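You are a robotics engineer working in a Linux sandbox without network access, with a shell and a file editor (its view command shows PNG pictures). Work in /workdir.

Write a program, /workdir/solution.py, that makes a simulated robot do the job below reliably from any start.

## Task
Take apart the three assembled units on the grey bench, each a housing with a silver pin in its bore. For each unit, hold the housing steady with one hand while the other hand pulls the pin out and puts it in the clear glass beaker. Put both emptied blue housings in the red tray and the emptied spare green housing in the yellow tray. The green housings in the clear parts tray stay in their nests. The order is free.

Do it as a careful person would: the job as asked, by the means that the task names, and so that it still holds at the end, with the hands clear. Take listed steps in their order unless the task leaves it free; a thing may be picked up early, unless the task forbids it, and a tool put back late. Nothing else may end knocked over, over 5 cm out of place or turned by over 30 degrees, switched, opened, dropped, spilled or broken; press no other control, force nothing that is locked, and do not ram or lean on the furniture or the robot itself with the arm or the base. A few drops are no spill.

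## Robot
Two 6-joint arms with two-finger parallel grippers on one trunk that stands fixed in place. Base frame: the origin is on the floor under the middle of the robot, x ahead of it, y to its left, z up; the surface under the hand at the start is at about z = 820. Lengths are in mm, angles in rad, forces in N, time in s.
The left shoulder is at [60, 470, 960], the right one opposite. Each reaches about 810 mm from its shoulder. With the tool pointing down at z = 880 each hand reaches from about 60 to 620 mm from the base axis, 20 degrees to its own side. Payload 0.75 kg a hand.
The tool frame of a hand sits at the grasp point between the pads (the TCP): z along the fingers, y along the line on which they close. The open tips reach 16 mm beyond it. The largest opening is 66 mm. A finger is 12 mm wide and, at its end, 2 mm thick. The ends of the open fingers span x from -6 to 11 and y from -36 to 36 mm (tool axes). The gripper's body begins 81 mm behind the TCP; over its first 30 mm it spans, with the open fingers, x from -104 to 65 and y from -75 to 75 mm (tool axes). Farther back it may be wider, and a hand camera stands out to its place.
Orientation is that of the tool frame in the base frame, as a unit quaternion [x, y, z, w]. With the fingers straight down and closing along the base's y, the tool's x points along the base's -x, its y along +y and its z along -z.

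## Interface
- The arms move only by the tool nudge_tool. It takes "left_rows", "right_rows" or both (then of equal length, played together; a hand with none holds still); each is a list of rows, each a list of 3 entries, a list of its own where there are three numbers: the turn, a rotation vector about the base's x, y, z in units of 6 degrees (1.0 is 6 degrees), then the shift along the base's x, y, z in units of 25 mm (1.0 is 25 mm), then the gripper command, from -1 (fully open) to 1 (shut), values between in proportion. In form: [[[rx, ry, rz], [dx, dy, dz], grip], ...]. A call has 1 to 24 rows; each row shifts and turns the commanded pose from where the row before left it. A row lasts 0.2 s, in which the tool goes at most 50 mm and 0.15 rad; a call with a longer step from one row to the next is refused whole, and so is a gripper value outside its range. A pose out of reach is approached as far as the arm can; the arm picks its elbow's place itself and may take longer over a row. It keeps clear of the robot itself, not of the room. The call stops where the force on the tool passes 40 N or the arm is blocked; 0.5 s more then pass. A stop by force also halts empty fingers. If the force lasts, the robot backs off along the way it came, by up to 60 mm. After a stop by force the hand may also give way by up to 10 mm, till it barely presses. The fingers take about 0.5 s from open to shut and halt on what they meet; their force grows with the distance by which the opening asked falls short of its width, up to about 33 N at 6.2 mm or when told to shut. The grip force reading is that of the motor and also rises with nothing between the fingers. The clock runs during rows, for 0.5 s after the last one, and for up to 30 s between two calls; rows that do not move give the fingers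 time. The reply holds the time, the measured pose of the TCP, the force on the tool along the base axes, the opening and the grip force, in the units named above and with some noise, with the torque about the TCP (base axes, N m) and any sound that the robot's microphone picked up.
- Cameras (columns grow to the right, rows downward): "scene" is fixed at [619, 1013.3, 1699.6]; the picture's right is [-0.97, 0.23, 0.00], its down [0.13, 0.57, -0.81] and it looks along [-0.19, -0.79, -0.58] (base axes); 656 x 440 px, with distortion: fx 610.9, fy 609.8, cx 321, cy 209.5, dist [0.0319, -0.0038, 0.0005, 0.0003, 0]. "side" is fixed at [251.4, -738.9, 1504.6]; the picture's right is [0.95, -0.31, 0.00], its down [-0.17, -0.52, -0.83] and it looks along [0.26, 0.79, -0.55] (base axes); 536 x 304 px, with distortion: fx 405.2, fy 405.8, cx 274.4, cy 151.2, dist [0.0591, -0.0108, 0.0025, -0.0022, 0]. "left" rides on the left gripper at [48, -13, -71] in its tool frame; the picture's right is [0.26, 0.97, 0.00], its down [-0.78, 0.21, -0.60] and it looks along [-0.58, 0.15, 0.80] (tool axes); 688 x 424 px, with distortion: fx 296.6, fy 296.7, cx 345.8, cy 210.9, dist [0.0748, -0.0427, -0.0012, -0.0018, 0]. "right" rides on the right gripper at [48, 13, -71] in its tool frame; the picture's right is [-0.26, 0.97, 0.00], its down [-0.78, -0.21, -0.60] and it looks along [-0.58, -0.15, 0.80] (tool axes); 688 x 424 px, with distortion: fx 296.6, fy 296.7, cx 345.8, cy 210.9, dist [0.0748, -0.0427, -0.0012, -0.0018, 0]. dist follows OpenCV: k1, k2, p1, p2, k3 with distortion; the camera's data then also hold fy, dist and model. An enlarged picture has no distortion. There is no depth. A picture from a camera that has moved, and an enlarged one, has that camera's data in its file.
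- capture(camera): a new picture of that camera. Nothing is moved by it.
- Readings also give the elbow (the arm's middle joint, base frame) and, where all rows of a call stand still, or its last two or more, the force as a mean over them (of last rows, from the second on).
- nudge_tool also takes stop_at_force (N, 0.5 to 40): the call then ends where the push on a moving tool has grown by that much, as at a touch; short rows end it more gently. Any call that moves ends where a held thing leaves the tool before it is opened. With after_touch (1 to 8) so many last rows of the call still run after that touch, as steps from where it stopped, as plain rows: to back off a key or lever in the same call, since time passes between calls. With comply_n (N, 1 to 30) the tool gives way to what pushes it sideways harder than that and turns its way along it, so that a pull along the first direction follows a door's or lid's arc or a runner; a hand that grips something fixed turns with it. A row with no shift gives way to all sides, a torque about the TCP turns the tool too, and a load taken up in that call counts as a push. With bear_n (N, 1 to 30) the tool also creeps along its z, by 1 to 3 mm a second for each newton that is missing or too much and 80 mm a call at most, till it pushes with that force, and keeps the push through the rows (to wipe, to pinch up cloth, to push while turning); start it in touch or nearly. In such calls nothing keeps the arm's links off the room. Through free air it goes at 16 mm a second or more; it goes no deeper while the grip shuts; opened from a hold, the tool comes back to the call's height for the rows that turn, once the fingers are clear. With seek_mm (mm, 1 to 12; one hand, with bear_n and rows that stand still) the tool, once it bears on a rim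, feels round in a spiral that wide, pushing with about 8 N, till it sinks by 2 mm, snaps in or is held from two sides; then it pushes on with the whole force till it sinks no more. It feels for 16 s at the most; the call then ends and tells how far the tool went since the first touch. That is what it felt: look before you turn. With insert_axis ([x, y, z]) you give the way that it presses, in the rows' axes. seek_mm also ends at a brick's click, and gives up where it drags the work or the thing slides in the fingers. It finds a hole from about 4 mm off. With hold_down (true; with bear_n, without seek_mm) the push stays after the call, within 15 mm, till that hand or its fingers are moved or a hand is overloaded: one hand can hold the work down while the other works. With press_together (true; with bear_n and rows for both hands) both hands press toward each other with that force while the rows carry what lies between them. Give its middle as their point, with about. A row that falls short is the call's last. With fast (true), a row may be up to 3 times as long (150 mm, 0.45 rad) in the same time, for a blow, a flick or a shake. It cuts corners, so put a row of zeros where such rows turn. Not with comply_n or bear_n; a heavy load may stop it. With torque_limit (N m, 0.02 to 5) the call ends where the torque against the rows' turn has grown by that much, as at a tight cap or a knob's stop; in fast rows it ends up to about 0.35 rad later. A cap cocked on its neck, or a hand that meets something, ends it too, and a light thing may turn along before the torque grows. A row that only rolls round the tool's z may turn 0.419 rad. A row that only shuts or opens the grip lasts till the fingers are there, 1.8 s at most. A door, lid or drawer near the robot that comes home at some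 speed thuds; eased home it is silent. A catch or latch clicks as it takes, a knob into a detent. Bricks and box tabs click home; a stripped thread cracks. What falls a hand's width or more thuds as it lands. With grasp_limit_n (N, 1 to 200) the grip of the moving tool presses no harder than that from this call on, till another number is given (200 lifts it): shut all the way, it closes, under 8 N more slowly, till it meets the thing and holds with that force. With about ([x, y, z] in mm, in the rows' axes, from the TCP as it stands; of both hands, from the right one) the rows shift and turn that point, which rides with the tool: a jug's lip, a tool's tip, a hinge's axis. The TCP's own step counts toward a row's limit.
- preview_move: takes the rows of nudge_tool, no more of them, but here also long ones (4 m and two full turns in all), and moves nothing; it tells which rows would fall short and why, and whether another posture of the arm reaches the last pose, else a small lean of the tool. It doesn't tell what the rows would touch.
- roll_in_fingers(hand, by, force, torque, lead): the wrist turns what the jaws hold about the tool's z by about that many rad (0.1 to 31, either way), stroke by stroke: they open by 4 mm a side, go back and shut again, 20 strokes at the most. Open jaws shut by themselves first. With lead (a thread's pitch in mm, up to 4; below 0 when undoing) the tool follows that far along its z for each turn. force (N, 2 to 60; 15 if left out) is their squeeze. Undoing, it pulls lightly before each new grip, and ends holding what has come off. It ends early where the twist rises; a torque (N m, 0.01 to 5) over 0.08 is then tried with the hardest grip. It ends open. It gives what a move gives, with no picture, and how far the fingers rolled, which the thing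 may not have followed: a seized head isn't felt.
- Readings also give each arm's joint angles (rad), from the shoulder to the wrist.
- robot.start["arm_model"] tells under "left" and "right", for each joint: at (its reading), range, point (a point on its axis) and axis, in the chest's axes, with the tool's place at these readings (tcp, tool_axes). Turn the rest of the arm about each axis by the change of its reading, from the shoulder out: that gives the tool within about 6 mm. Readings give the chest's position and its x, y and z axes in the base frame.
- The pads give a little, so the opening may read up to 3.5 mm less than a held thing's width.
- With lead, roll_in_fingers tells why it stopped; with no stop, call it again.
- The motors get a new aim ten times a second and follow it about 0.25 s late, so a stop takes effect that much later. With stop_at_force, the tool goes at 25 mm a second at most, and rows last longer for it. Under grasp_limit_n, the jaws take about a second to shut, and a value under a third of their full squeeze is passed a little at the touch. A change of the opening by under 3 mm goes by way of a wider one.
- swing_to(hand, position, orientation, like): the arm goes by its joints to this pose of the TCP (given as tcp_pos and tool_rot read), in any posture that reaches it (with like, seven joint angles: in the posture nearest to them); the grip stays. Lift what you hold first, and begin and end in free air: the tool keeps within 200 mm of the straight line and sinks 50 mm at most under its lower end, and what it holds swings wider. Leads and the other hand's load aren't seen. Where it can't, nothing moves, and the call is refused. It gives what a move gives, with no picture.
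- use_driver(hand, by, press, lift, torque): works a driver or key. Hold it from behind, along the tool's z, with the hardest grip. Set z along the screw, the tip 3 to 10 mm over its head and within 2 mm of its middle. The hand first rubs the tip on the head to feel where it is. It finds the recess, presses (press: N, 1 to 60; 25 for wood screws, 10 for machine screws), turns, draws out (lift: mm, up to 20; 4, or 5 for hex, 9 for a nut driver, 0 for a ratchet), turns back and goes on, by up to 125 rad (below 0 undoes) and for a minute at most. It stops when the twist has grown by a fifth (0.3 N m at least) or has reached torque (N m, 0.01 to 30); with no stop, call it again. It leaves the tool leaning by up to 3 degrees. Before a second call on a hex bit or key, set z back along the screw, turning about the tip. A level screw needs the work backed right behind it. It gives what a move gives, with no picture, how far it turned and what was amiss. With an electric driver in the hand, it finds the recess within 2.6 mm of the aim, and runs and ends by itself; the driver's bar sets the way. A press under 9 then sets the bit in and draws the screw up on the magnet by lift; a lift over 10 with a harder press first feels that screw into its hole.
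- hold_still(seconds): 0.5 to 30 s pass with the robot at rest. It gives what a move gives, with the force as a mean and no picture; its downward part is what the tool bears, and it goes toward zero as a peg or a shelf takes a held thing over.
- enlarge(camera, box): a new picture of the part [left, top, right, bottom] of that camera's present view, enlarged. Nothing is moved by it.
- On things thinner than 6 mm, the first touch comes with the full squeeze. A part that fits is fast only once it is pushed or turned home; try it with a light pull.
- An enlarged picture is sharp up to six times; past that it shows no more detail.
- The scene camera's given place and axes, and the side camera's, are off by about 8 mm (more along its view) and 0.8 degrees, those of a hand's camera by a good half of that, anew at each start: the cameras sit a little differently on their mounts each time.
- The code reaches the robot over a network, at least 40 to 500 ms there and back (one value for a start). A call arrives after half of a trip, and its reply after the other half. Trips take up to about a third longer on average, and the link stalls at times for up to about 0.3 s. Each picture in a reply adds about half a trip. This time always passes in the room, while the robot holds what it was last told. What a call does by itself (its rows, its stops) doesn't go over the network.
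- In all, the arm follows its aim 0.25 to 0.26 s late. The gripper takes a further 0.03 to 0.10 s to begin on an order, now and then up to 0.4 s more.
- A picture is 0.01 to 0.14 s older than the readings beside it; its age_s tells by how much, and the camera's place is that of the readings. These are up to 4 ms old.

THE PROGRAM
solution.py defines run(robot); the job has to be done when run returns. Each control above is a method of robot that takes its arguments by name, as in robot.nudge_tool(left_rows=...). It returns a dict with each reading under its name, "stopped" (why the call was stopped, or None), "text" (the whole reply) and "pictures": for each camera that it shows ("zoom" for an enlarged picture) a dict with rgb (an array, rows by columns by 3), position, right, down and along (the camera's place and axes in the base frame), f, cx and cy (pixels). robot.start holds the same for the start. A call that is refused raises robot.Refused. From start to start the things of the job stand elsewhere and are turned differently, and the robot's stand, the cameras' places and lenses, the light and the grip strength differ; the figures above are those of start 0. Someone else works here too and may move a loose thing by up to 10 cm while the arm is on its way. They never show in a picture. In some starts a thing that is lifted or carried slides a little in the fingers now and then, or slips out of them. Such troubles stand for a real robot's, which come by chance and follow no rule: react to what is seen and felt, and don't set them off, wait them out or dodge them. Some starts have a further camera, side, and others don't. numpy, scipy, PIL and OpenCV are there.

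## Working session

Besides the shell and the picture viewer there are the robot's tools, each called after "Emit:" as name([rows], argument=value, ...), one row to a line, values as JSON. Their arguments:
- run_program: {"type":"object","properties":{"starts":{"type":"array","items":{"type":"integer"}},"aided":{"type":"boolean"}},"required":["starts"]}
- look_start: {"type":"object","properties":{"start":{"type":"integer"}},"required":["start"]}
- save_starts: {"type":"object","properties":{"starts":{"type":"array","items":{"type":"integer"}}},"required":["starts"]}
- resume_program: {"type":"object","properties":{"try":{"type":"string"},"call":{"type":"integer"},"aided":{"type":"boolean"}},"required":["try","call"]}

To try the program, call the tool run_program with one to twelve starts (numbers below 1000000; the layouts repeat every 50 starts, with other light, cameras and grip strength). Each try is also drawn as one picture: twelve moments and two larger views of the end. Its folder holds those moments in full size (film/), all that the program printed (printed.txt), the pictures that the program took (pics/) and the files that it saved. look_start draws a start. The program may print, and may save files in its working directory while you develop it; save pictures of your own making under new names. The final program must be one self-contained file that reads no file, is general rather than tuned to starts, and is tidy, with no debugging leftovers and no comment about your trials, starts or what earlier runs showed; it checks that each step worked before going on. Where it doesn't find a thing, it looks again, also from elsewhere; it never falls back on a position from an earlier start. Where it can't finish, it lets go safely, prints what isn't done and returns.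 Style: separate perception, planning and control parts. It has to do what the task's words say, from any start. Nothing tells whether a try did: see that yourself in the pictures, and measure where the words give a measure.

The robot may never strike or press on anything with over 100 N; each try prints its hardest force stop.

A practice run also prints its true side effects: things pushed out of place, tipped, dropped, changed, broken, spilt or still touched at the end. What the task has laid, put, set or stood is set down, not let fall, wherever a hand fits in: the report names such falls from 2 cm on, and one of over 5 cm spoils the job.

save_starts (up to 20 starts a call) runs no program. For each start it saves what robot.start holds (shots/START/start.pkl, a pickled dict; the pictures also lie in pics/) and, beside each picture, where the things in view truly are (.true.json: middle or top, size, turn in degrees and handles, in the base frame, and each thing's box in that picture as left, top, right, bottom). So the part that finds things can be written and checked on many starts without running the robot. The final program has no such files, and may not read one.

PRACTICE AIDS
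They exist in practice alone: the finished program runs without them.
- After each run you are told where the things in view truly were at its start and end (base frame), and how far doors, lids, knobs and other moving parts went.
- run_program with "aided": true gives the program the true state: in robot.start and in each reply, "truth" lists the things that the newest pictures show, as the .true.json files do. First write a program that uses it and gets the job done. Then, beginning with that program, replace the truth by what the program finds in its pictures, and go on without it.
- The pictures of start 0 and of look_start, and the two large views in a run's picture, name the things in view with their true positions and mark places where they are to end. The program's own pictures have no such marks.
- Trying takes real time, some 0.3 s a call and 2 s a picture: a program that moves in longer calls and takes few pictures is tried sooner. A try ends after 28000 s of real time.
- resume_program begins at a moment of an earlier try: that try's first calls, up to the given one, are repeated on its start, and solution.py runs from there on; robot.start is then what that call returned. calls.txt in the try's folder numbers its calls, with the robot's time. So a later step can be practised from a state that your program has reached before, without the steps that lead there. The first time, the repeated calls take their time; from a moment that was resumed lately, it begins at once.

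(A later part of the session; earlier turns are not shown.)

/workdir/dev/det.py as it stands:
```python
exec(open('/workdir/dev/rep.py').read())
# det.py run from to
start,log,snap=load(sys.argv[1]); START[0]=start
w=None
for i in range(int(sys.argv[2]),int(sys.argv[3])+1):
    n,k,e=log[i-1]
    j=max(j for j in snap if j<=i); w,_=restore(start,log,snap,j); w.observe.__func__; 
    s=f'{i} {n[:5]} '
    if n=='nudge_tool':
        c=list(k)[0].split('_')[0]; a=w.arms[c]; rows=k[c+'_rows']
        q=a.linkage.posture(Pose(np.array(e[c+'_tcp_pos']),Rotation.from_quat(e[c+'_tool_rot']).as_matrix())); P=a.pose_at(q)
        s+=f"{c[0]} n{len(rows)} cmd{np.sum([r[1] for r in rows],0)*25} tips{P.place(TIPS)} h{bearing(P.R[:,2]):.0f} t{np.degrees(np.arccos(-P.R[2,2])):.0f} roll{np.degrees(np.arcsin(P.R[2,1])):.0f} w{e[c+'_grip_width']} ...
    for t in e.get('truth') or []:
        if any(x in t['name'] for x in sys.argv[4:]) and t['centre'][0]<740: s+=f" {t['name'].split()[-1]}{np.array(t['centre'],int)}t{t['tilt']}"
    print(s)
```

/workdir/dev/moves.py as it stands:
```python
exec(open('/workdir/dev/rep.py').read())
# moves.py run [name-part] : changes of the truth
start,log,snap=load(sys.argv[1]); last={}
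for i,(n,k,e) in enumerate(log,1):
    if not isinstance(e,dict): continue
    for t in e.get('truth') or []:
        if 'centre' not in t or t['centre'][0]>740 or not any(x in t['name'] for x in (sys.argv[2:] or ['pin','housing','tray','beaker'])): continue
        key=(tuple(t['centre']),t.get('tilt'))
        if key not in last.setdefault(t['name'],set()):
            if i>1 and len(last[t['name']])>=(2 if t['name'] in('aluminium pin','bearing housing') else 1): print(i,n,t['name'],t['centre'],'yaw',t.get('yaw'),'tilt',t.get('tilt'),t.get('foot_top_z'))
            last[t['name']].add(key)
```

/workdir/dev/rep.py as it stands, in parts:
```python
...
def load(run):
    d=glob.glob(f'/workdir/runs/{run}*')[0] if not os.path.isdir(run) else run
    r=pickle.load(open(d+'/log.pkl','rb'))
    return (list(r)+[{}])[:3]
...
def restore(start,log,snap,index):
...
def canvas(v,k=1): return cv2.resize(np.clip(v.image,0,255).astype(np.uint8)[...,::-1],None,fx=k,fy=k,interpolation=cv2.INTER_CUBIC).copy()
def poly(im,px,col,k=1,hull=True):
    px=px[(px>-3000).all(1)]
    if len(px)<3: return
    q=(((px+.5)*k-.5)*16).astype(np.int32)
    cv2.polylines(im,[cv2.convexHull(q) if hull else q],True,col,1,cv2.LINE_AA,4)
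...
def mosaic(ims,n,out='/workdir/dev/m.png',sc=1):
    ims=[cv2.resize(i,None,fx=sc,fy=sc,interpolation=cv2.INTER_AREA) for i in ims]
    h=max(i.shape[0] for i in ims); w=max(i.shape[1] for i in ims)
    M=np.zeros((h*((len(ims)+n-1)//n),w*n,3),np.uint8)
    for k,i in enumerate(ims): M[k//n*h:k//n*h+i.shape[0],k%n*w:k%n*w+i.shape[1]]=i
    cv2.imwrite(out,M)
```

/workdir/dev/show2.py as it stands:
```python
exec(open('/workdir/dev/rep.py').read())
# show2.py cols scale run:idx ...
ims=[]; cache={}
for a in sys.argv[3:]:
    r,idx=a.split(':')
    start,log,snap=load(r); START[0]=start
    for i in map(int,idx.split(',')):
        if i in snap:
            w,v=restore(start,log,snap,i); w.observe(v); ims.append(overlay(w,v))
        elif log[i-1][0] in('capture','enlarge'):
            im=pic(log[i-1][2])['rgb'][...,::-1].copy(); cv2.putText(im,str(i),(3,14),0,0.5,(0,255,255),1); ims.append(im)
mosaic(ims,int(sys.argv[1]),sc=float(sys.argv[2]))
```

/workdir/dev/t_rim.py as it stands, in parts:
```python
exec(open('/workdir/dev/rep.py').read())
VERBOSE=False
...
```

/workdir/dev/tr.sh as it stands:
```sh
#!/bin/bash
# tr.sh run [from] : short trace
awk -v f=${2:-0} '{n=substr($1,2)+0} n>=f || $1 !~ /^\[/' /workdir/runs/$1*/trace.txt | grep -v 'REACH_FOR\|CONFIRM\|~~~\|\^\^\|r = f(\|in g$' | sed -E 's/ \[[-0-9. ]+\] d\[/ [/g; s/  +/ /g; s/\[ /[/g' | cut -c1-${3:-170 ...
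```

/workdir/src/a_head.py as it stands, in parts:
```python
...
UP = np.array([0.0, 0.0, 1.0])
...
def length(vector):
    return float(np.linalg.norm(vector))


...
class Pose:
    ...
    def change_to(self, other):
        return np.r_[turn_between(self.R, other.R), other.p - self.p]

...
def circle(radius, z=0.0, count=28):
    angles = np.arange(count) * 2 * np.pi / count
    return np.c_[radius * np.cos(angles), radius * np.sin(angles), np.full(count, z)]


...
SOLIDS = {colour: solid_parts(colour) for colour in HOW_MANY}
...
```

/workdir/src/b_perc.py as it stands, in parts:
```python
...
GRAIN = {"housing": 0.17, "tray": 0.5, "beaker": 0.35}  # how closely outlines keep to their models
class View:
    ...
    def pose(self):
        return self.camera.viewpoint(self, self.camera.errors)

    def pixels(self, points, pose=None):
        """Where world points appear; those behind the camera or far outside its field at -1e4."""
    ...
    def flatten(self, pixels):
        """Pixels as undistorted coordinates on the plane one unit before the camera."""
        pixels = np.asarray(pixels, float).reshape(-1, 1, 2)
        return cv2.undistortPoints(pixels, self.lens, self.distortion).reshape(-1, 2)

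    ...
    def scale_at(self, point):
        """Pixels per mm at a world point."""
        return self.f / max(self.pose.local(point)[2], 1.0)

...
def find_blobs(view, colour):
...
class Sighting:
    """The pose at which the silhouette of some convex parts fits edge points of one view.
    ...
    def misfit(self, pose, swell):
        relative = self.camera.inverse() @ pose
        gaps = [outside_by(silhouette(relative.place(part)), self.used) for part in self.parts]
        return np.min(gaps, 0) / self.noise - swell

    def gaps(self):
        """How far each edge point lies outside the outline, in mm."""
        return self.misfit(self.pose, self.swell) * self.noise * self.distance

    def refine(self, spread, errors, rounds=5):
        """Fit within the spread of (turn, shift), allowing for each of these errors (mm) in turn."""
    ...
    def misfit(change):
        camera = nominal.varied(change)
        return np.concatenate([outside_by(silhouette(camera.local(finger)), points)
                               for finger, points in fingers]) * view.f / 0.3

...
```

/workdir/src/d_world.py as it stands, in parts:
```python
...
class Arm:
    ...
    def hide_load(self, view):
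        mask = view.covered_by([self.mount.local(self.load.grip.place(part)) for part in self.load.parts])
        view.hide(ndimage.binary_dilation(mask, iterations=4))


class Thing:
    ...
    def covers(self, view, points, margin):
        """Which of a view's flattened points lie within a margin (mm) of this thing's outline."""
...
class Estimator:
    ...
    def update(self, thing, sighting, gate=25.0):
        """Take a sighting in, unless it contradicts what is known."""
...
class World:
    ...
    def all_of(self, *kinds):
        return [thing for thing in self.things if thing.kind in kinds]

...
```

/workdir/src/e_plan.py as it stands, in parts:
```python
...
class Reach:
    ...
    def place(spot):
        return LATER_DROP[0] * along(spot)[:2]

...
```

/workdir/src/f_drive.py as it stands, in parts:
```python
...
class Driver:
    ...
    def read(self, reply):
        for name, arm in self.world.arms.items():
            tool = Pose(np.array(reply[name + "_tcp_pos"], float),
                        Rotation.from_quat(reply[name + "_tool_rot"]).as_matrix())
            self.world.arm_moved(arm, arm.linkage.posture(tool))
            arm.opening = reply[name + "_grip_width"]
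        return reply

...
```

Emit:
run_program(starts=[0,3,4,7,8,9], aided=true)

```text
start 0: the program ran to its end; ended at 368 s after 210 calls; force stops 0; side effects: none; picture: runs/018_start0/film.png
truly, at the start (base frame, mm): bearing housing middle [360.0, -150.0, 831.0], turned -90.0 degrees; aluminium pin middle [360.0, -150.0, 848.0], turned -90.0 degrees; lab beaker middle [569.0, 1.0, 867.0], turned 122.0 degrees; bearing housing middle [360.0, -20.0, 831.0], turned -90.0 degrees; aluminium pin middle [360.0, -20.0, 848.0], turned -90.0 degrees; spare bearing housing middle [360.0, 110.0, 830.0], turned -90.0 degrees; short aluminium pin middle [360.0, 110.0, 844.0], turned -90.0 degrees; reject tray middle [622.0, -177.0, 837.0], turned -10.0 degrees; hold tray middle [478.0, 173.0, 837.0], turned -177.0 degrees; inspect button middle [555.0, 312.0, 880.0], slid to -0.0 (shut 0.0, open 4.0); laptop power plug middle [540.0, -347.0, 865.0], turned 90.0 degrees; recipe dial middle [555.0, 367.0, 880.0], turned to -45.0 degrees (shut -45.0, open 45.0)
truly, at the end (base frame, mm): bearing housing middle [631.0, -133.0, 835.0], turned -46.0 degrees; aluminium pin middle [575.0, -16.0, 852.0], turned -69.0 degrees; lab beaker middle [566.0, -3.0, 867.0], turned 126.0 degrees; bearing housing middle [618.0, -200.0, 835.0], turned -180.0 degrees; aluminium pin middle [548.0, -6.0, 852.0], turned -44.0 degrees; spare bearing housing middle [481.0, 148.0, 834.0], turned -78.0 degrees; reject tray middle [622.0, -177.0, 837.0], turned -10.0 degrees; hold tray middle [478.0, 173.0, 837.0], turned -177.0 degrees; laptop power plug middle [540.0, -347.0, 865.0], turned 90.0 degrees; inspect button middle [555.0, 312.0, 880.0], slid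 to -0.0 (shut 0.0, open 4.0); camera data plug middle [540.0, -433.0, 877.0], turned 90.0 degrees; recipe dial middle [555.0, 367.0, 880.0], turned to -45.0 degrees (shut -45.0, open 45.0); beacon switch middle [555.0, 422.0, 880.0], turned to 90.0 degrees (shut 0.0, open 90.0)
truly, parts that move: inspect button slides from 0 (shut) to 4 (open) mm: -0 at the start, -0 to -0 on the way, -0 at the end; recipe dial turns from -45 (shut) to 45 (open) degrees: -45 at the start, -45 to -45 on the way, -45 at the end; beacon switch turns from 0 (shut) to 90 (open) degrees: 90 at the start, 90 to 90 on the way, 90 at the end; camera switch turns from 0 (shut) to 90 (open) degrees: 90 at the start, 90 to 90 on the way, 90 at the end
PINS [([9, -13, 32], 0), ([-18, -3, 32], 0)]
[]

start 3: the program ran to its end; ended at 365 s after 210 calls; force stops 0; side effects: none; picture: runs/018_start3/film.png
truly, at the start (base frame, mm): bearing housing middle [360.0, -150.0, 831.0], turned -90.0 degrees; aluminium pin middle [360.0, -150.0, 848.0], turned -90.0 degrees; lab beaker middle [485.0, 1.0, 867.0], turned -91.0 degrees; bearing housing middle [360.0, -20.0, 831.0], turned -90.0 degrees; aluminium pin middle [360.0, -20.0, 848.0], turned -90.0 degrees; spare bearing housing middle [360.0, 110.0, 830.0], turned -90.0 degrees; short aluminium pin middle [360.0, 110.0, 844.0], turned -90.0 degrees; reject tray middle [514.0, -178.0, 837.0], turned -8.0 degrees; hold tray middle [594.0, 172.0, 837.0], turned -121.0 degrees; inspect button middle [555.0, 312.0, 880.0], slid to -0.0 (shut 0.0, open 4.0); laptop power plug middle [540.0, -347.0, 865.0], turned 90.0 degrees; recipe dial middle [555.0, 367.0, 880.0], turned to -45.0 degrees (shut -45.0, open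 45.0)
truly, at the end (base frame, mm): bearing housing middle [512.0, -205.0, 835.0], turned -107.0 degrees; aluminium pin middle [489.0, -12.0, 852.0], turned -98.0 degrees; lab beaker middle [496.0, 6.0, 867.0], turned -88.0 degrees; bearing housing middle [536.0, -135.0, 835.0], turned -94.0 degrees; aluminium pin middle [511.0, 7.0, 852.0], turned -117.0 degrees; spare bearing housing middle [573.0, 185.0, 834.0], turned -70.0 degrees; short aluminium pin middle [480.0, 11.0, 848.0], turned -100.0 degrees; reject tray middle [514.0, -178.0, 837.0], turned -8.0 degrees; hold tray middle [594.0, 172.0, 837.0], turned -121.0 degrees; laptop power plug middle [540.0, -347.0, 865.0], turned 90.0 degrees; inspect button middle [555.0, 312.0, 880.0], slid to -0.0 (shut 0.0, open 4.0); recipe dial middle [555.0, 367.0, 880.0], turned to -45.0 degrees (shut -45.0, open 45.0); camera data plug middle [540.0, -433.0, 877.0], turned 90.0 degrees; beacon switch middle [555.0, 422.0, 880.0], turned to 90.0 degrees (shut 0.0, open 90.0)
truly, parts that move: inspect button slides from 0 (shut) to 4 (open) mm: -0 at the start, -0 to -0 on the way, -0 at the end; recipe dial turns from -45 (shut) to 45 (open) degrees: -45 at the start, -45 to -45 on the way, -45 at the end; beacon switch turns from 0 (shut) to 90 (open) degrees: 90 at the start, 90 to 90 on the way, 90 at the end; camera switch turns from 0 (shut) to 90 (open) degrees: 90 at the start, 90 to 90 on the way, 90 at the end
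PINS [([-7, -18, 32], 0), ([15, 1, 32], 0), ([-16, 5, 28], 0)]
[]

start 4: the program ran to its end; ended at 461 s after 252 calls; force stops 2, the hardest at 40 N; side effects: none; picture: runs/018_start4/film.png
truly, at the start (base frame, mm): bearing housing middle [410.0, -150.0, 831.0], turned -90.0 degrees; aluminium pin middle [410.0, -150.0, 848.0], turned -90.0 degrees; lab beaker middle [529.0, -55.0, 867.0], turned -62.0 degrees; bearing housing middle [410.0, -20.0, 831.0], turned -90.0 degrees; aluminium pin middle [410.0, -20.0, 848.0], turned -90.0 degrees; spare bearing housing middle [410.0, 110.0, 830.0], turned -90.0 degrees; short aluminium pin middle [410.0, 110.0, 844.0], turned -90.0 degrees; reject tray middle [696.0, -208.0, 837.0], turned 2.0 degrees; hold tray middle [623.0, 134.0, 837.0], turned 117.0 degrees
truly, at the end (base frame, mm): bearing housing middle [698.0, -184.0, 835.0], turned 179.0 degrees; aluminium pin middle [541.0, -68.0, 877.0], turned -82.0 degrees; lab beaker middle [528.0, -55.0, 867.0], turned -62.0 degrees; bearing housing middle [685.0, -254.0, 835.0], turned -167.0 degrees; aluminium pin middle [515.0, -46.0, 852.0], turned -161.0 degrees; spare bearing housing middle [624.0, 133.0, 834.0], turned -34.0 degrees; reject tray middle [696.0, -208.0, 837.0], turned 2.0 degrees; hold tray middle [623.0, 134.0, 837.0], turned 117.0 degrees
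truly, parts that move: inspect button slides from 0 (shut) to 4 (open) mm: -0 at the start, -0 to -0 on the way, -0 at the end; recipe dial turns from -45 (shut) to 45 (open) degrees: -45 at the start, -45 to -45 on the way, -45 at the end; beacon switch turns from 0 (shut) to 90 (open) degrees: 90 at the start, 90 to 90 on the way, 90 at the end; camera switch turns from 0 (shut) to 90 (open) degrees: 90 at the start, 90 to 90 on the way, 90 at the end
PINS [([13, -13, 57], 5), ([-13, 9, 32], 0)]
["[32] SETBACK the right hand's camera does not show the green housing", '[213] SETBACK the blue housing has been moved', '[232] SETBACK the right arm was stopped in row 1 (right hand): the force on the tool passed its limit at 40 N (the readings are from after the stop); the commanded pose is now the measured one', '[233] SETBACK the right arm was stopped in row 3 (right hand): the force on the tool passed its limit at 40 N (the readings are from after the stop); the commanded pose is now the measured one']

start 7: the program ran to its end; ended at 533 s after 254 calls; force stops 0; side effects: none; picture: runs/018_start7/film.png
truly, at the start (base frame, mm): bearing housing middle [410.0, -100.0, 831.0], turned -90.0 degrees; aluminium pin middle [410.0, -100.0, 848.0], turned -90.0 degrees; lab beaker middle [644.0, 37.0, 867.0], turned 110.0 degrees; bearing housing middle [410.0, 30.0, 831.0], turned -90.0 degrees; aluminium pin middle [410.0, 30.0, 848.0], turned -90.0 degrees; spare bearing housing middle [410.0, 160.0, 830.0], turned -90.0 degrees; short aluminium pin middle [410.0, 160.0, 844.0], turned -90.0 degrees; reject tray middle [611.0, -134.0, 837.0], turned 160.0 degrees; hold tray middle [552.0, 216.0, 837.0], turned 163.0 degrees; inspect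 button middle [605.0, 362.0, 880.0], slid to -0.0 (shut 0.0, open 4.0); laptop power plug middle [590.0, -297.0, 865.0], turned 90.0 degrees; recipe dial middle [605.0, 417.0, 880.0], turned to -45.0 degrees (shut -45.0, open 45.0)
truly, at the end (base frame, mm): bearing housing middle [582.0, -171.0, 835.0], turned 147.0 degrees; aluminium pin middle [658.0, 45.0, 852.0], turned -63.0 degrees; lab beaker middle [641.0, 42.0, 867.0], turned 107.0 degrees; bearing housing middle [634.0, -114.0, 835.0], turned -133.0 degrees; aluminium pin middle [634.0, 60.0, 852.0], turned -38.0 degrees; spare bearing housing middle [548.0, 193.0, 834.0], turned -83.0 degrees; short aluminium pin middle [626.0, 34.0, 848.0], turned -1.0 degrees; reject tray middle [611.0, -134.0, 837.0], turned 160.0 degrees; hold tray middle [552.0, 216.0, 837.0], turned 163.0 degrees; laptop power plug middle [590.0, -297.0, 865.0], turned 90.0 degrees
truly, parts that move: inspect button slides from 0 (shut) to 4 (open) mm: -0 at the start, -0 to -0 on the way, -0 at the end; recipe dial turns from -45 (shut) to 45 (open) degrees: -45 at the start, -45 to -45 on the way, -45 at the end; beacon switch turns from 0 (shut) to 90 (open) degrees: 90 at the start, 90 to 90 on the way, 90 at the end; camera switch turns from 0 (shut) to 90 (open) degrees: 90 at the start, 90 to 90 on the way, 90 at the end
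PINS [([17, 3, 32], 0), ([-7, 18, 32], 0), ([-15, -8, 28], 0)]
['[67] SETBACK the blue housing has been moved', "[174] SETBACK the left hand's camera does not show the green housing"]

start 8: the program ran to its end; ended at 401 s after 199 calls; force stops 0; side effects: none; picture: runs/018_start8/film.png
truly, at the start (base frame, mm): bearing housing middle [360.0, -100.0, 831.0], turned -90.0 degrees; aluminium pin middle [360.0, -100.0, 848.0], turned -90.0 degrees; lab beaker middle [507.0, 22.0, 867.0], turned 85.0 degrees; bearing housing middle [360.0, 30.0, 831.0], turned -90.0 degrees; aluminium pin middle [360.0, 30.0, 848.0], turned -90.0 degrees; spare bearing housing middle [360.0, 160.0, 830.0], turned -90.0 degrees; short aluminium pin middle [360.0, 160.0, 844.0], turned -90.0 degrees; reject tray middle [641.0, -106.0, 837.0], turned 9.0 degrees; hold tray middle [592.0, 189.0, 837.0], turned 110.0 degrees; inspect button middle [555.0, 362.0, 880.0], slid to -0.0 (shut 0.0, open 4.0); laptop power plug middle [540.0, -297.0, 865.0], turned 90.0 degrees; recipe dial middle [555.0, 417.0, 880.0], turned to -45.0 degrees (shut -45.0, open 45.0); camera data plug middle [540.0, -383.0, 877.0], turned 90.0 degrees
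truly, at the end (base frame, mm): bearing housing middle [650.0, -151.0, 835.0], turned -90.0 degrees; aluminium pin middle [514.0, 1.0, 852.0], turned -74.0 degrees; lab beaker middle [503.0, 14.0, 867.0], turned 91.0 degrees; bearing housing middle [636.0, -82.0, 835.0], turned -74.0 degrees; aluminium pin middle [485.0, 15.0, 852.0], turned -40.0 degrees; spare bearing housing middle [571.0, 179.0, 834.0], turned -75.0 degrees; reject tray middle [641.0, -106.0, 837.0], turned 9.0 degrees; hold tray middle [592.0, 189.0, 837.0], turned 110.0 degrees; laptop power plug middle [540.0, -297.0, 865.0], turned 90.0 degrees; camera data plug middle [540.0, -383.0, 877.0], turned 90.0 degrees; inspect button middle [555.0, 362.0, 880.0], slid to -0.0 (shut 0.0, open 4.0); recipe dial middle [555.0, 417.0, 880.0], turned to -45.0 degrees (shut -45.0, open 45.0)
truly, parts that move: inspect button slides from 0 (shut) to 4 (open) mm: -0 at the start, -0 to -0 on the way, -0 at the end; recipe dial turns from -45 (shut) to 45 (open) degrees: -45 at the start, -45 to -45 on the way, -45 at the end; beacon switch turns from 0 (shut) to 90 (open) degrees: 90 at the start, 90 to 90 on the way, 90 at the end; camera switch turns from 0 (shut) to 90 (open) degrees: 90 at the start, 90 to 90 on the way, 90 at the end
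PINS [([11, -13, 32], 0), ([-18, 1, 32], 0)]
[]

start 9: the program ran to its end; ended at 406 s after 200 calls; force stops 0; side effects: none; picture: runs/018_start9/film.png
truly, at the start (base frame, mm): bearing housing middle [360.0, -100.0, 831.0], turned -90.0 degrees; aluminium pin middle [360.0, -100.0, 848.0], turned -90.0 degrees; lab beaker middle [639.0, 15.0, 867.0], turned 18.0 degrees; bearing housing middle [360.0, 30.0, 831.0], turned -90.0 degrees; aluminium pin middle [360.0, 30.0, 848.0], turned -90.0 degrees; spare bearing housing middle [360.0, 160.0, 830.0], turned -90.0 degrees; short aluminium pin middle [360.0, 160.0, 844.0], turned -90.0 degrees; reject tray middle [551.0, -148.0, 837.0], turned 103.0 degrees; hold tray middle [545.0, 216.0, 837.0], turned 82.0 degrees; laptop power plug middle [540.0, -297.0, 865.0], turned 90.0 degrees; inspect button middle [555.0, 362.0, 880.0], slid to -0.0 (shut 0.0, open 4.0)
truly, at the end (base frame, mm): bearing housing middle [507.0, -159.0, 835.0], turned -105.0 degrees; aluminium pin middle [658.0, 21.0, 852.0], turned -46.0 degrees; lab beaker middle [639.0, 19.0, 867.0], turned 15.0 degrees; bearing housing middle [575.0, -144.0, 835.0], turned -96.0 degrees; aluminium pin middle [631.0, 34.0, 852.0], turned -48.0 degrees; spare bearing housing middle [521.0, 218.0, 834.0], turned -72.0 degrees; short aluminium pin middle [636.0, 2.0, 848.0], turned -47.0 degrees; reject tray middle [551.0, -148.0, 837.0], turned 103.0 degrees; hold tray middle [545.0, 216.0, 837.0], turned 82.0 degrees; laptop power plug middle [540.0, -297.0, 865.0], turned 90.0 degrees; camera data plug middle [540.0, -383.0, 877.0], turned 90.0 degrees; inspect button middle [555.0, 362.0, 880.0], slid to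 -0.0 (shut 0.0, open 4.0); recipe dial middle [555.0, 417.0, 880.0], turned to -45.0 degrees (shut -45.0, open 45.0); beacon switch middle [555.0, 472.0, 880.0], turned to 90.0 degrees (shut 0.0, open 90.0)
truly, parts that move: inspect button slides from 0 (shut) to 4 (open) mm: -0 at the start, -0 to -0 on the way, -0 at the end; recipe dial turns from -45 (shut) to 45 (open) degrees: -45 at the start, -45 to -45 on the way, -45 at the end; beacon switch turns from 0 (shut) to 90 (open) degrees: 90 at the start, 90 to 90 on the way, 90 at the end; camera switch turns from 0 (shut) to 90 (open) degrees: 90 at the start, 90 to 90 on the way, 90 at the end
PINS [([19, 2, 32], 0), ([-8, 15, 32], 0), ([-3, -17, 28], 0)]
[]
```

```bash
cd /workdir && export OMP_NUM_THREADS=1 && python dev/drops.py 018; dev/tr.sh 018_start4 18 150 | head -24; dev/tr.sh 018_start4 205 150 | head -36;  python dev/det.py 018_start4 222 236 xx
```

```text
/018_start0 44 l h-54 a(r12 b-66 z71 t3) => a(r17 b-65 z32 t0) [ 0. -6.]
/018_start0 105 l h-46 a(r16 b-63 z32 t0) a(r14 b176 z79 t6) => a(r16 b-52 z32 t0) a(r19 b-171 z32 t0) [-4. -1.]
/018_start0 169 l h-34 a(r16 b-52 z32 t0) a(r19 b-171 z32 t0) s(r16 b79 z84 t8) => a(r16 b-55 z32 t0) a(r18 b-171 z32 t0) s(r19 b99 z28 t0) [2. 3.]
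/018_start3 49 r h61 s(r8 b60 z79 t4) => s(r12 b149 z28 t0) [2. 4.]
/018_start3 111 r h56 a(r13 b9 z75 t8) s(r12 b149 z28 t0) => a(r14 b0 z32 t0) s(r16 b166 z28 t0) [6. 1.]
/018_start3 177 l h-96 a(r16 b-94 z74 t8) a(r15 b4 z32 t0) s(r16 b166 z28 t0) => a(r19 b-111 z32 t0) a(r15 b4 z32 t0) s(r17 b163 z28 t0) [ 0. -1.]
/018_start4 66 r h54 s(r11 b41 z75 t3) => s(r5 b-22 z17 t90) [-1.  0.]
/018_start4 124 r h60 a(r14 b-159 z74 t6) s(r5 b-22 z17 t90) => a(r17 b144 z32 t0) s(r8 b-45 z16 t90) [-3.  1.]
/018_start4 196 r h81 a(r17 b-45 z82 t6) a(r16 b145 z32 t0) s(r8 b-45 z16 t90) => a(r18 b-45 z57 t5) a(r16 b145 z32 t0) s(r8 b-45 z16 t90) [ 2. -1.]
/018_start7 50 l h-35 a(r12 b0 z74 t3) => a(r17 b17 z32 t0) [1. 2.]
/018_start7 122 l h-34 a(r17 b13 z32 t0) a(r15 b138 z77 t8) => a(r16 b11 z32 t0) a(r20 b114 z32 t0) [-2.  2.]
/018_start7 213 l h-15 a(r16 b11 z32 t0) a(r20 b114 z32 t0) s(r15 b-148 z86 t9) => a(r17 b10 z32 t0) a(r19 b111 z32 t0) s(r17 b-152 z28 t0) [-1.  0.]
/018_start8 49 r h59 s(r12 b55 z74 t3) => s(r13 b61 z28 t0) [3. 0.]
/018_start8 108 l h-70 a(r14 b-60 z70 t8) s(r13 b63 z28 t0) => a(r17 b-65 z32 t0) s(r14 b69 z28 t0) [0. 0.]
/018_start8 167 l h-54 a(r17 b-62 z32 t0) a(r14 b-163 z78 t9) s(r14 b65 z28 t0) => a(r17 b-50 z32 t0) a(r18 b177 z32 t0) s(r17 b59 z28 t0) [-6. -3.]
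/018_start9 49 l h-37 a(r15 b0 z72 t3) => a(r19 b3 z32 t0) [2. 2.]
/018_start9 110 l h-36 a(r19 b3 z32 t0) a(r14 b111 z78 t8) => a(r20 b0 z32 t0) a(r16 b120 z32 t0) [0. 2.]
/018_start9 168 l h-53 a(r20 b0 z32 t0) a(r16 b120 z32 t0) s(r14 b-94 z84 t7) => a(r19 b6 z32 t0) a(r17 b118 z32 t0) s(r17 b-100 z28 t0) [-1. -3.]
[18] TAKE_APART cpu 16
[18] HOLD left green cpu 21
[20] see left #20 red [10.6 2.5] y0 | yellow [6.6 6. ] y0 | blue? [4.3 0.8] y1 | blue [3.7 2.7] y0 | green [3.8 4.2] y0
[21] go left x1 1.4 [-0.3 0.4 -1.3]
[22] see left #22 red? [10.6 2.4] y0 | yellow [6.4 6. ] y1 | blue [3.3 2.5] y0 | green [3.4 4.2] y0
[23] go left x1 1.4 [-1. 0.9 -0.2]
[23] touch from [412.3 130.6 828. ]
[25] touch to [412.7 129.2 824.8] F [2.3, 0.3, 6.1] [-3.1, -0.1, -1.9]
[26] opening left 39.5 -> 46.7
[26] PULL right green cpu 24
[28] see right #28 yellow [5.4 4.8] y1
[30] see right #30 yellow [4.8 4.2] y1
[32] see right #32 yellow [4.8 4.3] y1
[32] SETBACK the right hand's camera does not show the green housing
[34] opening left 66.0 -> 65.5
[37] TAKE_STOCK cpu 27
[38] see fixed #38 red [8.7 1.4] y0 | yellow [4.8 4.4] y1 | blue [3. -0.1] y1 | blue [2.3 1.7] y0 | green [2. 3.9] y0 | beaker [5. -0.1]
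[39] see fixed #39 red? [8.6 1. ] y0 | yellow [4.9 4. ] y1 | blue [3. -0.3] y1 | blue [2.4 1.4] y0 | green [2.4 2.4] y1 | beaker [5. -0.5]
[40] TAKE_APART cpu 28
[40] HOLD left green cpu 33
[42] see left #42 red [9.9 1.6] y1 | yellow [5.1 4.2] y1 | blue? [3.2 -0.5] y1 | blue [2.4 1.3] y0 | green [2.7 2.6] y1
[43] go left x1 0.4 [-0.3 -0.3 -0.2]
[44] see left #44 red? [9.8 1.6] y1 | yellow [4.9 4.3] y1 | blue [2.1 1.2] y0 | green [2.4 2.6] y0
[45] go left x1 0.7 [-0.4 0.6 0.1]
[205] see left #205 red? [7.5 1.3] y1 | blue [1.7 1.2] y0
[206] TAKE_STOCK cpu 76
[207] see fixed #207 red [7.3 1.3] y1 | yellow [3.4 4.5] y0 | blue [0.9 0.5] y0 | blue [4.9 -0.1] y0 | green [2. 4.7] y-0 | beaker [3.5 -0.5]
[208] see fixed #208 red? [7.3 1.4] y1 | yellow [3.3 4.6] y0 | blue [1. -0.3] y0 | blue [4.9 -0.1] y0 | green [2. 4.8] y-0 | beaker [3.8 -0.1]
[209] pins [([-14.0, 18.0], True), ([-18.0, -4.0], True), ([15.0, 15.0], True)] true [([13, -13, 57], 5), ([-13, 9, 32], 0)]
[209] PICK_UP blue cpu 78
[211] see right #211 yellow [3.3 4.6] y0 | blue [1. -0.3] y0
[212] go right x1 1.0 [0.1 0.9 0.4]
[213] put blue [415. -153.3 819.2] -> [371.9 -104.8 819.2] 101
[213] see right #213 yellow? [3.4 4.7] y0 | blue [-1.3 1.2] y3
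[213] SETBACK the blue housing has been moved
[215] TAKE_STOCK cpu 80
[216] see fixed #216 red [7.3 1.3] y1 | yellow [3.4 4.7] y0 | blue [0.3 0.5] y2 | blue [5. -0.1] y-0 | green [2.1 4.8] y-0 | beaker [4.1 -0.1]
[217] see fixed #217 red? [7.3 1.3] y1 | yellow [3.4 4.7] y0 | blue [0.7 -0.1] y2 | blue [5. -0.1] y-0 | green [2.1 4.9] y-0 | beaker [4.2 0.1]
[218] pins [([-14.0, 18.0], True), ([-18.0, -5.0], True), ([15.0, 15.0], True)] true [([13, -13, 57], 5), ([-13, 9, 32], 0)]
[218] PICK_UP blue cpu 81
[220] see right #220 blue [0.6 -0. ] y1
[221] go right x1 1.0 [0.4 -0.9 0.1]
[222] see right #222 yellow? [3.4 4.7] y0 | blue [0.7 -0.1] y1
[225] go right x3 1.2 [-1. -0.5 -0.4]
[226] opening right 27.700000000000003 -> 36.0
[227] SET_DOWN right cpu 85
[230] see right #230 red [7. 1.3] y1 | blue [4.9 -0. ] y-0
[232] STOP stopped in row 1 (right hand): the force on the tool passed its limit at 40 N (the readings are from after the stop); the commanded pose is
[232] SETBACK the right arm was stopped in row 1 (right hand): the force on the tool passed its limit at 40 N (the readings are from after the stop); 
[233] STOP stopped in row 3 (right hand): the force on the tool passed its limit at 40 N (the readings are from after the stop); the commanded pose is
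[233] SETBACK the right arm was stopped in row 3 (right hand): the force on the tool passed its limit at 40 N (the readings are from after the stop); 
[234] TAKE_STOCK cpu 86
[235] see fixed #235 red [7. 1.3] y1 | yellow [3.4 4.7] y0 | blue [4.9 -0.1] y-0 | green [2. 4.9] y-0 | beaker [4.2 -0.1]
[236] see fixed #236 red? [7. 1.3] y1 | yellow [3.4 4.7] y0 | blue [4.9 -0.1] y-0 | green [2. 4.9] y-0 | beaker [4.2 0. ]
[237] pins [([-13.0, 18.0], True), ([-18.0, -5.0], True), ([14.0, 15.0], True)] true [([13, -13, 57], 5), ([-13, 9, 32], 0)]
[237] SET_DOWN right cpu 87
[239] see right #239 red? [7. 1.3] y1
[244] go right x4 1.3 [-0.2 0.4 1.2]
[245] opening right 48.2 -> 48.6
[245] put blue [374.6 -106.1 819.5] -> [703. -182.7 822.6] -7
222 captu 
223 nudge r n5 cmd[ -2.6  18.5 -24. ] tips[ 372.4 -102.5  831.7] h108 t39 roll0 w57.9 F[-11.9 -10.3   4.5]
224 nudge r n1 cmd[-1.6 -5.7 -4.9] tips[ 373.  -101.9  830.4] h108 t39 roll0 w57.9 F[3.7 3.  5.3]
225 nudge r n1 cmd[ 0.2 -0.5  5.9] tips[ 372.6 -103.9  830.1] h109 t39 roll0 w57.9 F[-1.   0.3  0.3]
226 nudge r n1 cmd[0. 0. 0.] tips[ 372.7 -103.7  830.9] h109 t39 roll0 w36.0 F[0.1 1.4 1.6]
227 nudge r n7 cmd[ 3.7  1.9 82.8] tips[ 372.2 -104.5  896.9] h109 t39 roll0 w36.0 F[-3.2 -0.4 -9.4]
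228 nudge r n24 cmd[204.1 -50.2 139.7] tips[ 583.1 -154.8 1047.5] h32 t40 roll-5 w35.7 F[-18.6 -11.8  -6.3]
229 nudge r n16 cmd[  96.7  -25.3 -139.9] tips[ 684.  -183.9  909.3] h4 t40 roll0 w35.7 F[0.7 0.3 5.2]
230 captu 
231 nudge r n3 cmd[ 19.4   1.6 -29.2] tips[ 703.1 -182.1  873.9] h4 t38 roll-0 w35.7 F[-32.5 -18.   -1.8]
232 nudge r n1 cmd[-0.8  4.1 31.8] tips[ 702.  -181.   875.6] h4 t38 roll0 w35.7 F[1.7 1.7 1.8]
233 nudge r n4 cmd[-20.6  -1.6  45.2] tips[ 694.8 -182.7  877.8] h4 t38 roll-0 w35.7 F[-25.9 -15.1  -0.8]
234 nudge r n21 cmd[-506.5 -111.8  146.3] tips[ 184.9 -288.  1031.5] h67 t7 roll1 w35.7 F[ 8.7 10.   4.8]
235 captu 
236 captu 
```

```bash
cd /workdir && export OMP_NUM_THREADS=1 && dev/tr.sh 018_start7 60 150 | head -16; dev/tr.sh 018_start7 160 150 | head -16; python dev/moves.py 018_start7 housing | awk '$1>55 && $1<70'; python dev/moves.py 018_start4 housing | awk '$1>200 && $1<236'; python dev/show2.py 3 0.7 018_start4:28,30,32 018_start7:170,172,174
```

```text
[60] TAKE_STOCK cpu 25
[61] see fixed #61 red [6.5 -0.4] y1 | yellow [5.3 3.9] y1 | blue [4.6 1.6] y-0 | blue [5. 0.2] y0 | green [4. 2.5] y-0 | beaker [6. 3.8]
[62] see fixed #62 red [6.6 -0.3] y1 | yellow [5.4 4.2] y1 | blue [4.6 1.6] y-0 | blue [4.9 0.5] y1 | green [4. 2.7] y-0 | beaker [5.7 3.8]
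[63] pins [([17.0, 9.0], True)] true [([16, 5, 32], 0)]
[63] PICK_UP blue cpu 27
[65] see right #65 red? [6.4 -0.5] y1 | yellow [5.2 4.3] y1 | blue [4.3 1.6] y-0 | blue [4.7 0.3] y0 | green [3.9 2.7] y-0
[66] go right x1 1.5 [0.8 -0.1 -1.3]
[67] put blue [415.7 -98.8 819. ] -> [353.1 -45.3 819. ] 93
[67] see right #67 yellow [5.4 4.6] y1 | blue [4.5 1.7] y-0 | blue [3.2 0. ] y0 | green [4. 2.9] y-0
[67] SETBACK the blue housing has been moved
[69] TAKE_STOCK cpu 30
[70] see fixed #70 red [6.7 -0.6] y1 | yellow [5.4 4.7] y1 | blue [4.5 1.7] y-0 | blue [3.7 -0.4] y0 | green [4. 3.] y0 | beaker [6.2 3.7]
[71] see fixed #71 red [6.8 -0.5] y1 | yellow [5.6 4.9] y1 | blue [4.6 1.7] y-0 | blue [3.7 -0.2] y0 | green [4.1 3.1] y-0 | beaker [6.1 3.7]
[72] pins [([17.0, 10.0], True)] true [([16, 5, 32], 0)]
[72] PICK_UP blue cpu 31
[74] see right #74 yellow [5.7 4.9] y1 | blue [4.5 1.7] y-0 | blue [3.7 0. ] y-0 | green [4.1 3.1] y-0
[161] see right #161 yellow [3.6 3.2] y0 | green [1.8 1.8] y-0
[162] go right x1 0.7 [-0.1 -0.6 -0.1]
[163] see right #163 yellow [3.7 3.1] y0 | green [1.7 1.7] y-0
[165] go right x2 1.4 [-0.1 0.3 -1.4]
[165] touch from [409.7 146.7 827.3]
[167] touch to [409.4 147.2 826. ] F [-2.6, -6.0, 7.6] [-10.2, -15.2, 1.6]
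[168] opening right 39.5 -> 46.8
[168] PULL left green cpu 58
[170] see left #170 red [3.5 -3.2] y0 | yellow [3.8 3.1] y0
[172] see left #172 red [3.5 -3.2] y0 | yellow [3.7 2.8] y0 | blue [4.1 -2.9] y-0
[174] see left #174 yellow? [3.7 2.8] y0
[174] SETBACK the left hand's camera does not show the green housing
[176] opening right 66.0 -> 65.8
[179] TAKE_STOCK cpu 62
[180] see fixed #180 red [3.6 -3.3] y0 | yellow [3.7 2.9] y0 | blue [3.7 -2.2] y0 | blue [4.1 -3. ] y-0 | green [1.2 1.2] y-1 | beaker [4. 1.5]
[181] see fixed #181 red [3.6 -3.3] y0 | yellow [3.8 3. ] y0 | blue [3.8 -2.1] y0 | blue [4.1 -3. ] y-0 | green [1.4 1.7] y-1
56 nudge_tool bearing housing [411.0, -99.0, 831.0] yaw -89.0 tilt 0 [820.0, 843.0]
66 nudge_tool bearing housing [350.0, -45.0, 831.0] yaw -87.0 tilt 0 [820.0, 843.0]
202 nudge_tool bearing housing [414.0, -153.0, 831.0] yaw -83.0 tilt 0 [820.0, 843.0]
212 nudge_tool bearing housing [374.0, -106.0, 831.0] yaw -84.0 tilt 0 [820.0, 843.0]
226 nudge_tool bearing housing [373.0, -108.0, 832.0] yaw -81.0 tilt 1 [820.0, 844.0]
227 nudge_tool bearing housing [373.0, -109.0, 898.0] yaw -81.0 tilt 1 [886.0, 910.0]
228 nudge_tool bearing housing [576.0, -159.0, 1048.0] yaw -148.0 tilt 4 [1035.0, 1062.0]
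229 nudge_tool bearing housing [676.0, -186.0, 910.0] yaw 178.0 tilt 1 [898.0, 922.0]
231 nudge_tool bearing housing [695.0, -184.0, 876.0] yaw 179.0 tilt 1 [863.0, 888.0]
232 nudge_tool bearing housing [694.0, -183.0, 877.0] yaw 178.0 tilt 1 [865.0, 889.0]
233 nudge_tool bearing housing [687.0, -185.0, 879.0] yaw 178.0 tilt 1 [867.0, 892.0]
234 nudge_tool bearing housing [180.0, -291.0, 1034.0] yaw -130.0 tilt 33 [1009.0, 1060.0]
235 capture bearing housing [179.0, -291.0, 1034.0] yaw -130.0 tilt 33 [1008.0, 1060.0]
[28]   see right #28 yellow [628.4 138.8 820.6] d[5.4 4.8] y1
[30]   see right #30 yellow [627.8 138.2 820.6] d[4.8 4.2] y1
[32]   see right #32 yellow [627.8 138.3 820.6] d[4.8 4.3] y1
[170]   see left #170 red [ 614.5 -137.2  820.6] d[ 3.5 -3.2] y0 | yellow [555.8 219.1 821.5] d[3.8 3.1] y0
[172]   see left #172 red [ 614.5 -137.2  820.6] d[ 3.5 -3.2] y0 | yellow [555.7 218.8 821.5] d[3.7 2.8] y0 | blue [ 586.1 -173.9  822.9] d[ 4.1 -2.9] y-0
[174]   see left #174 yellow? [555.7 218.8 821.5] d[3.7 2.8] y0
```

View /workdir/dev/m.png

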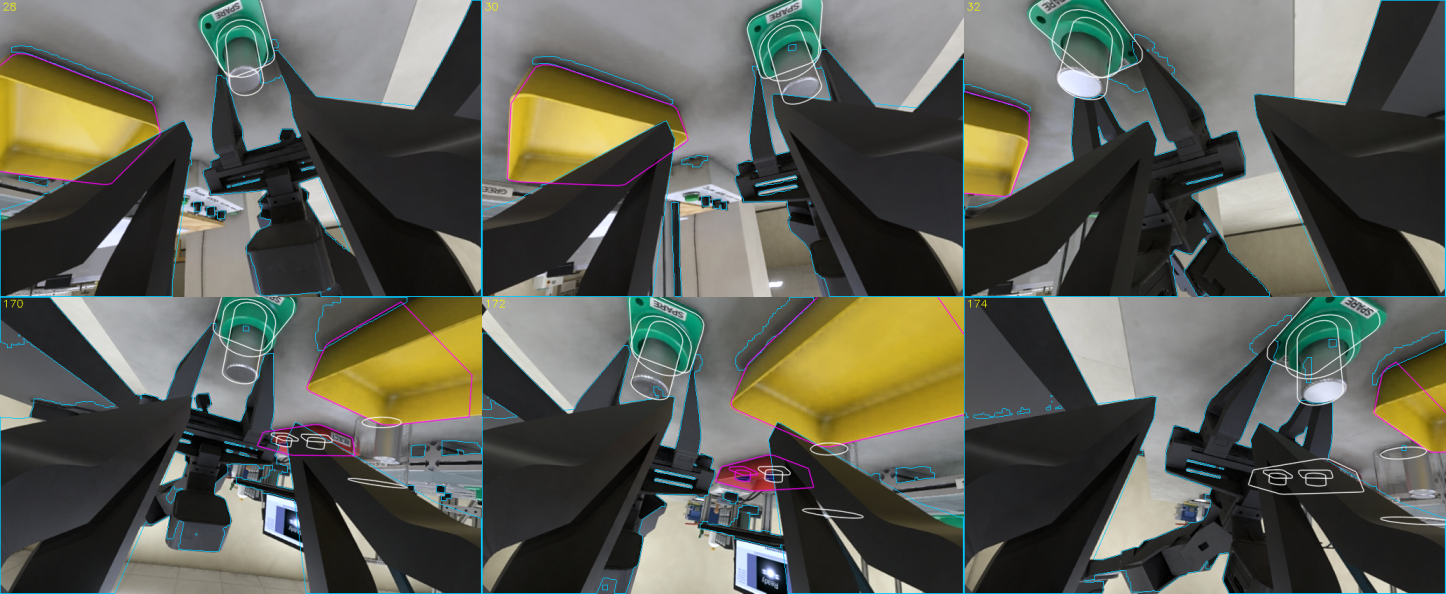

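```bash
cd /workdir && export OMP_NUM_THREADS=1 && cat > dev/t_fol.py <<'E'
exec(open('/workdir/dev/rep.py').read())
ims=[]
for a in sys.argv[2:]:
  r,idx=a.split(':'); start,log,snap=load(r)
  for i in map(int,idx.split(',')):
    w,v=restore(start,log,snap,i)
    if v.camera in w.arms.values() and v.camera.load: v.camera.hide_load(v)
    for thing in w.all_of(*sys.argv[1].split(',')):
        blobs=find_blobs(v,thing.kind)
        doubt=w.estimator.doubt(v,thing); error=2*length(doubt[3:])+1
        own=[b for b in blobs if thing.covers(v,v.flatten(b.middle),error)[0]]
        if not own: continue
        edge=np.vstack([b.edge for b in own]); s=Sighting(v,SOLIDS[thing.kind],edge,thing.pose,thing.occluder,GRAIN[thing.sort]); g=s.gaps(); s.refine(2*doubt+.3,(error,error/3,0))
        print(r,i,thing.kind,[b.area for b in own],len(edge),f'err {error:.1f} spill {s.spill:.2f} agr {s.agreement:.2f} cov {s.coverage:.2f}',thing.pose.change_to(s.pose),'doubt',doubt,'gaps',np.percentile(g,[5,25,50,75,95,100]),w.estimator.update(thing,s))
        c=v.pixels(s.pose.place(15*UP)); k=380/(110*v.scale_at(s.pose.place(15*UP)))
        M=np.array([[k,0,190-k*c[0]],[0,k,170-k*c[1]]]); im=cv2.warpAffine(canvas(v),M,(380,340),flags=cv2.INTER_CUBIC); T=lambda p:(p@M[:,:2].T+M[:,2])
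        for part in SOLIDS[thing.kind]+([thing.occluder] if thing.with_pin else []): poly(im,T(v.pixels(s.pose.place(part))),(255,255,255))
        for p,m in zip(T(v.pixels(v.pose.place(np.c_[s.used,np.ones(len(s.used))]*100))),s.misfit(s.pose,s.swell)): cv2.circle(im,tuple(p.astype(int).tolist()),2,(0,0,255) if m>4 else (255,0,0) if m<-2.5 else (0,255,255),-1)
        cv2.putText(im,str(i),(3,14),0,0.5,(0,255,255),1); ims.append(im)
mosaic(ims,4)
E
python dev/t_fol.py green 018_start4:28,30,32,49 018_start7:170,172,174 2>&1 | tail -8
```

```text
018_start4 30 green [6958] 544 err 11.4 spill 0.19 agr 0.38 cov 0.38 [-3.1  9.8  0.3 -0.1 -0.4 -2.7] doubt [1.1 1.1 3.  3.4 3.4 2.1] gaps [-18.1  -8.6  -0.9   0.7   5.2   5.4] False
018_start4 32 green [7825] 529 err 11.2 spill 0.26 agr 0.33 cov 0.25 [-14.6   3.2  -7.4   0.5   1.3  -0.6] doubt [1.1 1.1 3.  3.4 3.3 1.8] gaps [-24.5 -13.3  -4.    0.6   2.2   2.9] False
Traceback (most recent call last):
  File "/workdir/dev/t_fol.py", line 6, in <module>
    w,v=restore(start,log,snap,i)
        ~~~~~~~^^^^^^^^^^^^^^^^^^
  File "<string>", line 29, in restore
KeyError: 49
```

```bash
cd /workdir && export OMP_NUM_THREADS=1 && python dev/t_fol.py green 018_start4:28,30,32,51 018_start7:170,172,174 018_start8:27 2>&1 | tail -8 | cut -c1-200; grep -h "PULL" -A3 runs/018*/trace.txt | grep "see.*green" | cut -c1-200 | sed -E 's/.*(#[0-9]+).*(green.*)/\1 \2/'
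```

```text
018_start4 30 green [6958] 544 err 11.4 spill 0.19 agr 0.38 cov 0.38 [-3.1  9.8  0.3 -0.1 -0.4 -2.7] doubt [1.1 1.1 3.  3.4 3.4 2.1] gaps [-18.1  -8.6  -0.9   0.7   5.2   5.4] False
018_start4 32 green [7825] 529 err 11.2 spill 0.26 agr 0.33 cov 0.25 [-14.6   3.2  -7.4   0.5   1.3  -0.6] doubt [1.1 1.1 3.  3.4 3.3 1.8] gaps [-24.5 -13.3  -4.    0.6   2.2   2.9] False
Traceback (most recent call last):
  File "/workdir/dev/t_fol.py", line 6, in <module>
    w,v=restore(start,log,snap,i)
        ~~~~~~~^^^^^^^^^^^^^^^^^^
  File "<string>", line 29, in restore
KeyError: 51
#153 green [363.2 109.5 820.3] d[ 2.2 -1.5] y0 | yellow [482.4 173.4 820.9] d[4.4 0.4] y-0
#155 green? [363.4 109.5 820.2] d[ 2.4 -1.5] y0 | yellow [482.3 173.3 821. ] d[4.3 0.3] y-0
#28 green [366.5 110.3 819.6] d[5.5 1.3] y1
#30 green [366.5 111.8 818.1] d[5.5 2.8] y1
#50 green [413.  110.5 819.9] d[4.  0.5] y1
#52 green [412.7 110.6 819.9] d[2.7 0.6] y1
#111 green? [626.5 137.  824.1] d[2.5 4. ] y-0
[194]   see left #194 red [ 614.8 -137.4  820.6] d[ 3.8 -3.4] y0 | yellow [555.9 218.7 821.5] d[3.9 2.7] y0 | blue? [ 637.9 -116.2  823.3] d[ 3.9 -2.2] y0 | blue [ 586.2 -174.1  822.8] d[ 4.2 -3.1] y-
#32 green [364.5 158.3 819.3] d[ 3.5 -0.7] y-0
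#152 green [364.  163.5 820.5] d[4.  2.5] y0
#154 green [363.6 165.  820.5] d[3.6 4. ] y0
```

```bash
cd /workdir && export OMP_NUM_THREADS=1 && python dev/t_fol.py green 018_start4:28,30,32,50 018_start7:170,172,174 018_start3:30 2>&1 | tail -8 | cut -c1-200
```

```text
018_start4 28 green [5705] 536 err 12.1 spill 0.16 agr 0.52 cov 0.56 [ 0.4  1.6  0.  -2.2 -1.9  1.1] doubt [1.1 1.1 3.  3.6 3.5 2.3] gaps [-20.6  -7.4  -2.4   2.1   5.3   5.6] True
018_start4 30 green [6958] 544 err 11.4 spill 0.19 agr 0.38 cov 0.38 [-3.1  9.8  0.3 -0.1 -0.4 -2.7] doubt [1.1 1.1 3.  3.4 3.4 2.1] gaps [-18.1  -8.6  -0.9   0.7   5.2   5.4] False
018_start4 32 green [7825] 529 err 11.2 spill 0.26 agr 0.33 cov 0.25 [-14.6   3.2  -7.4   0.5   1.3  -0.6] doubt [1.1 1.1 3.  3.4 3.3 1.8] gaps [-24.5 -13.3  -4.    0.6   2.2   2.9] False
018_start4 50 green [6416] 388 err 11.7 spill 0.05 agr 0.88 cov 0.69 [ 0.3  1.8 -0.2  0.2 -2.9  0.4] doubt [1.1 1.1 3.  3.5 3.5 2.1] gaps [-19.8  -7.4  -0.1   1.3   4.    4.1] True
018_start7 170 green [5476] 340 err 11.4 spill 0.16 agr 0.41 cov 0.44 [13.6  2.8  2.2  0.9  0.5  1.5] doubt [1.1 1.1 3.  3.4 3.4 1.9] gaps [-15.8 -11.2  -1.6   1.2   2.1   2.7] False
018_start7 172 green [7033] 540 err 10.9 spill 0.23 agr 0.35 cov 0.44 [ 5.9  6.1  1.5  0.5 -0.2 -0.9] doubt [1.  1.1 3.  3.3 3.3 1.8] gaps [-18.9 -10.3  -2.7   0.4   2.8   2.8] False
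018_start7 174 green [8616] 563 err 10.8 spill 0.16 agr 0.39 cov 0.50 [10.2 -1.1 11.8  3.   2.  -1.8] doubt [1.  1.  3.  3.2 3.3 1.7] gaps [-21.5  -9.7  -0.6   2.1   6.7   7.4] False
018_start3 30 green [8895] 315 err 6.0 spill 0.08 agr 0.64 cov 0.31 [-3.   0.9 -1.1  2.5  3.2 -4.5] doubt [1.  0.8 0.6 1.2 1.6 1.5] gaps [-18.6 -13.2  -0.6   0.2   0.7   0.8] True
```

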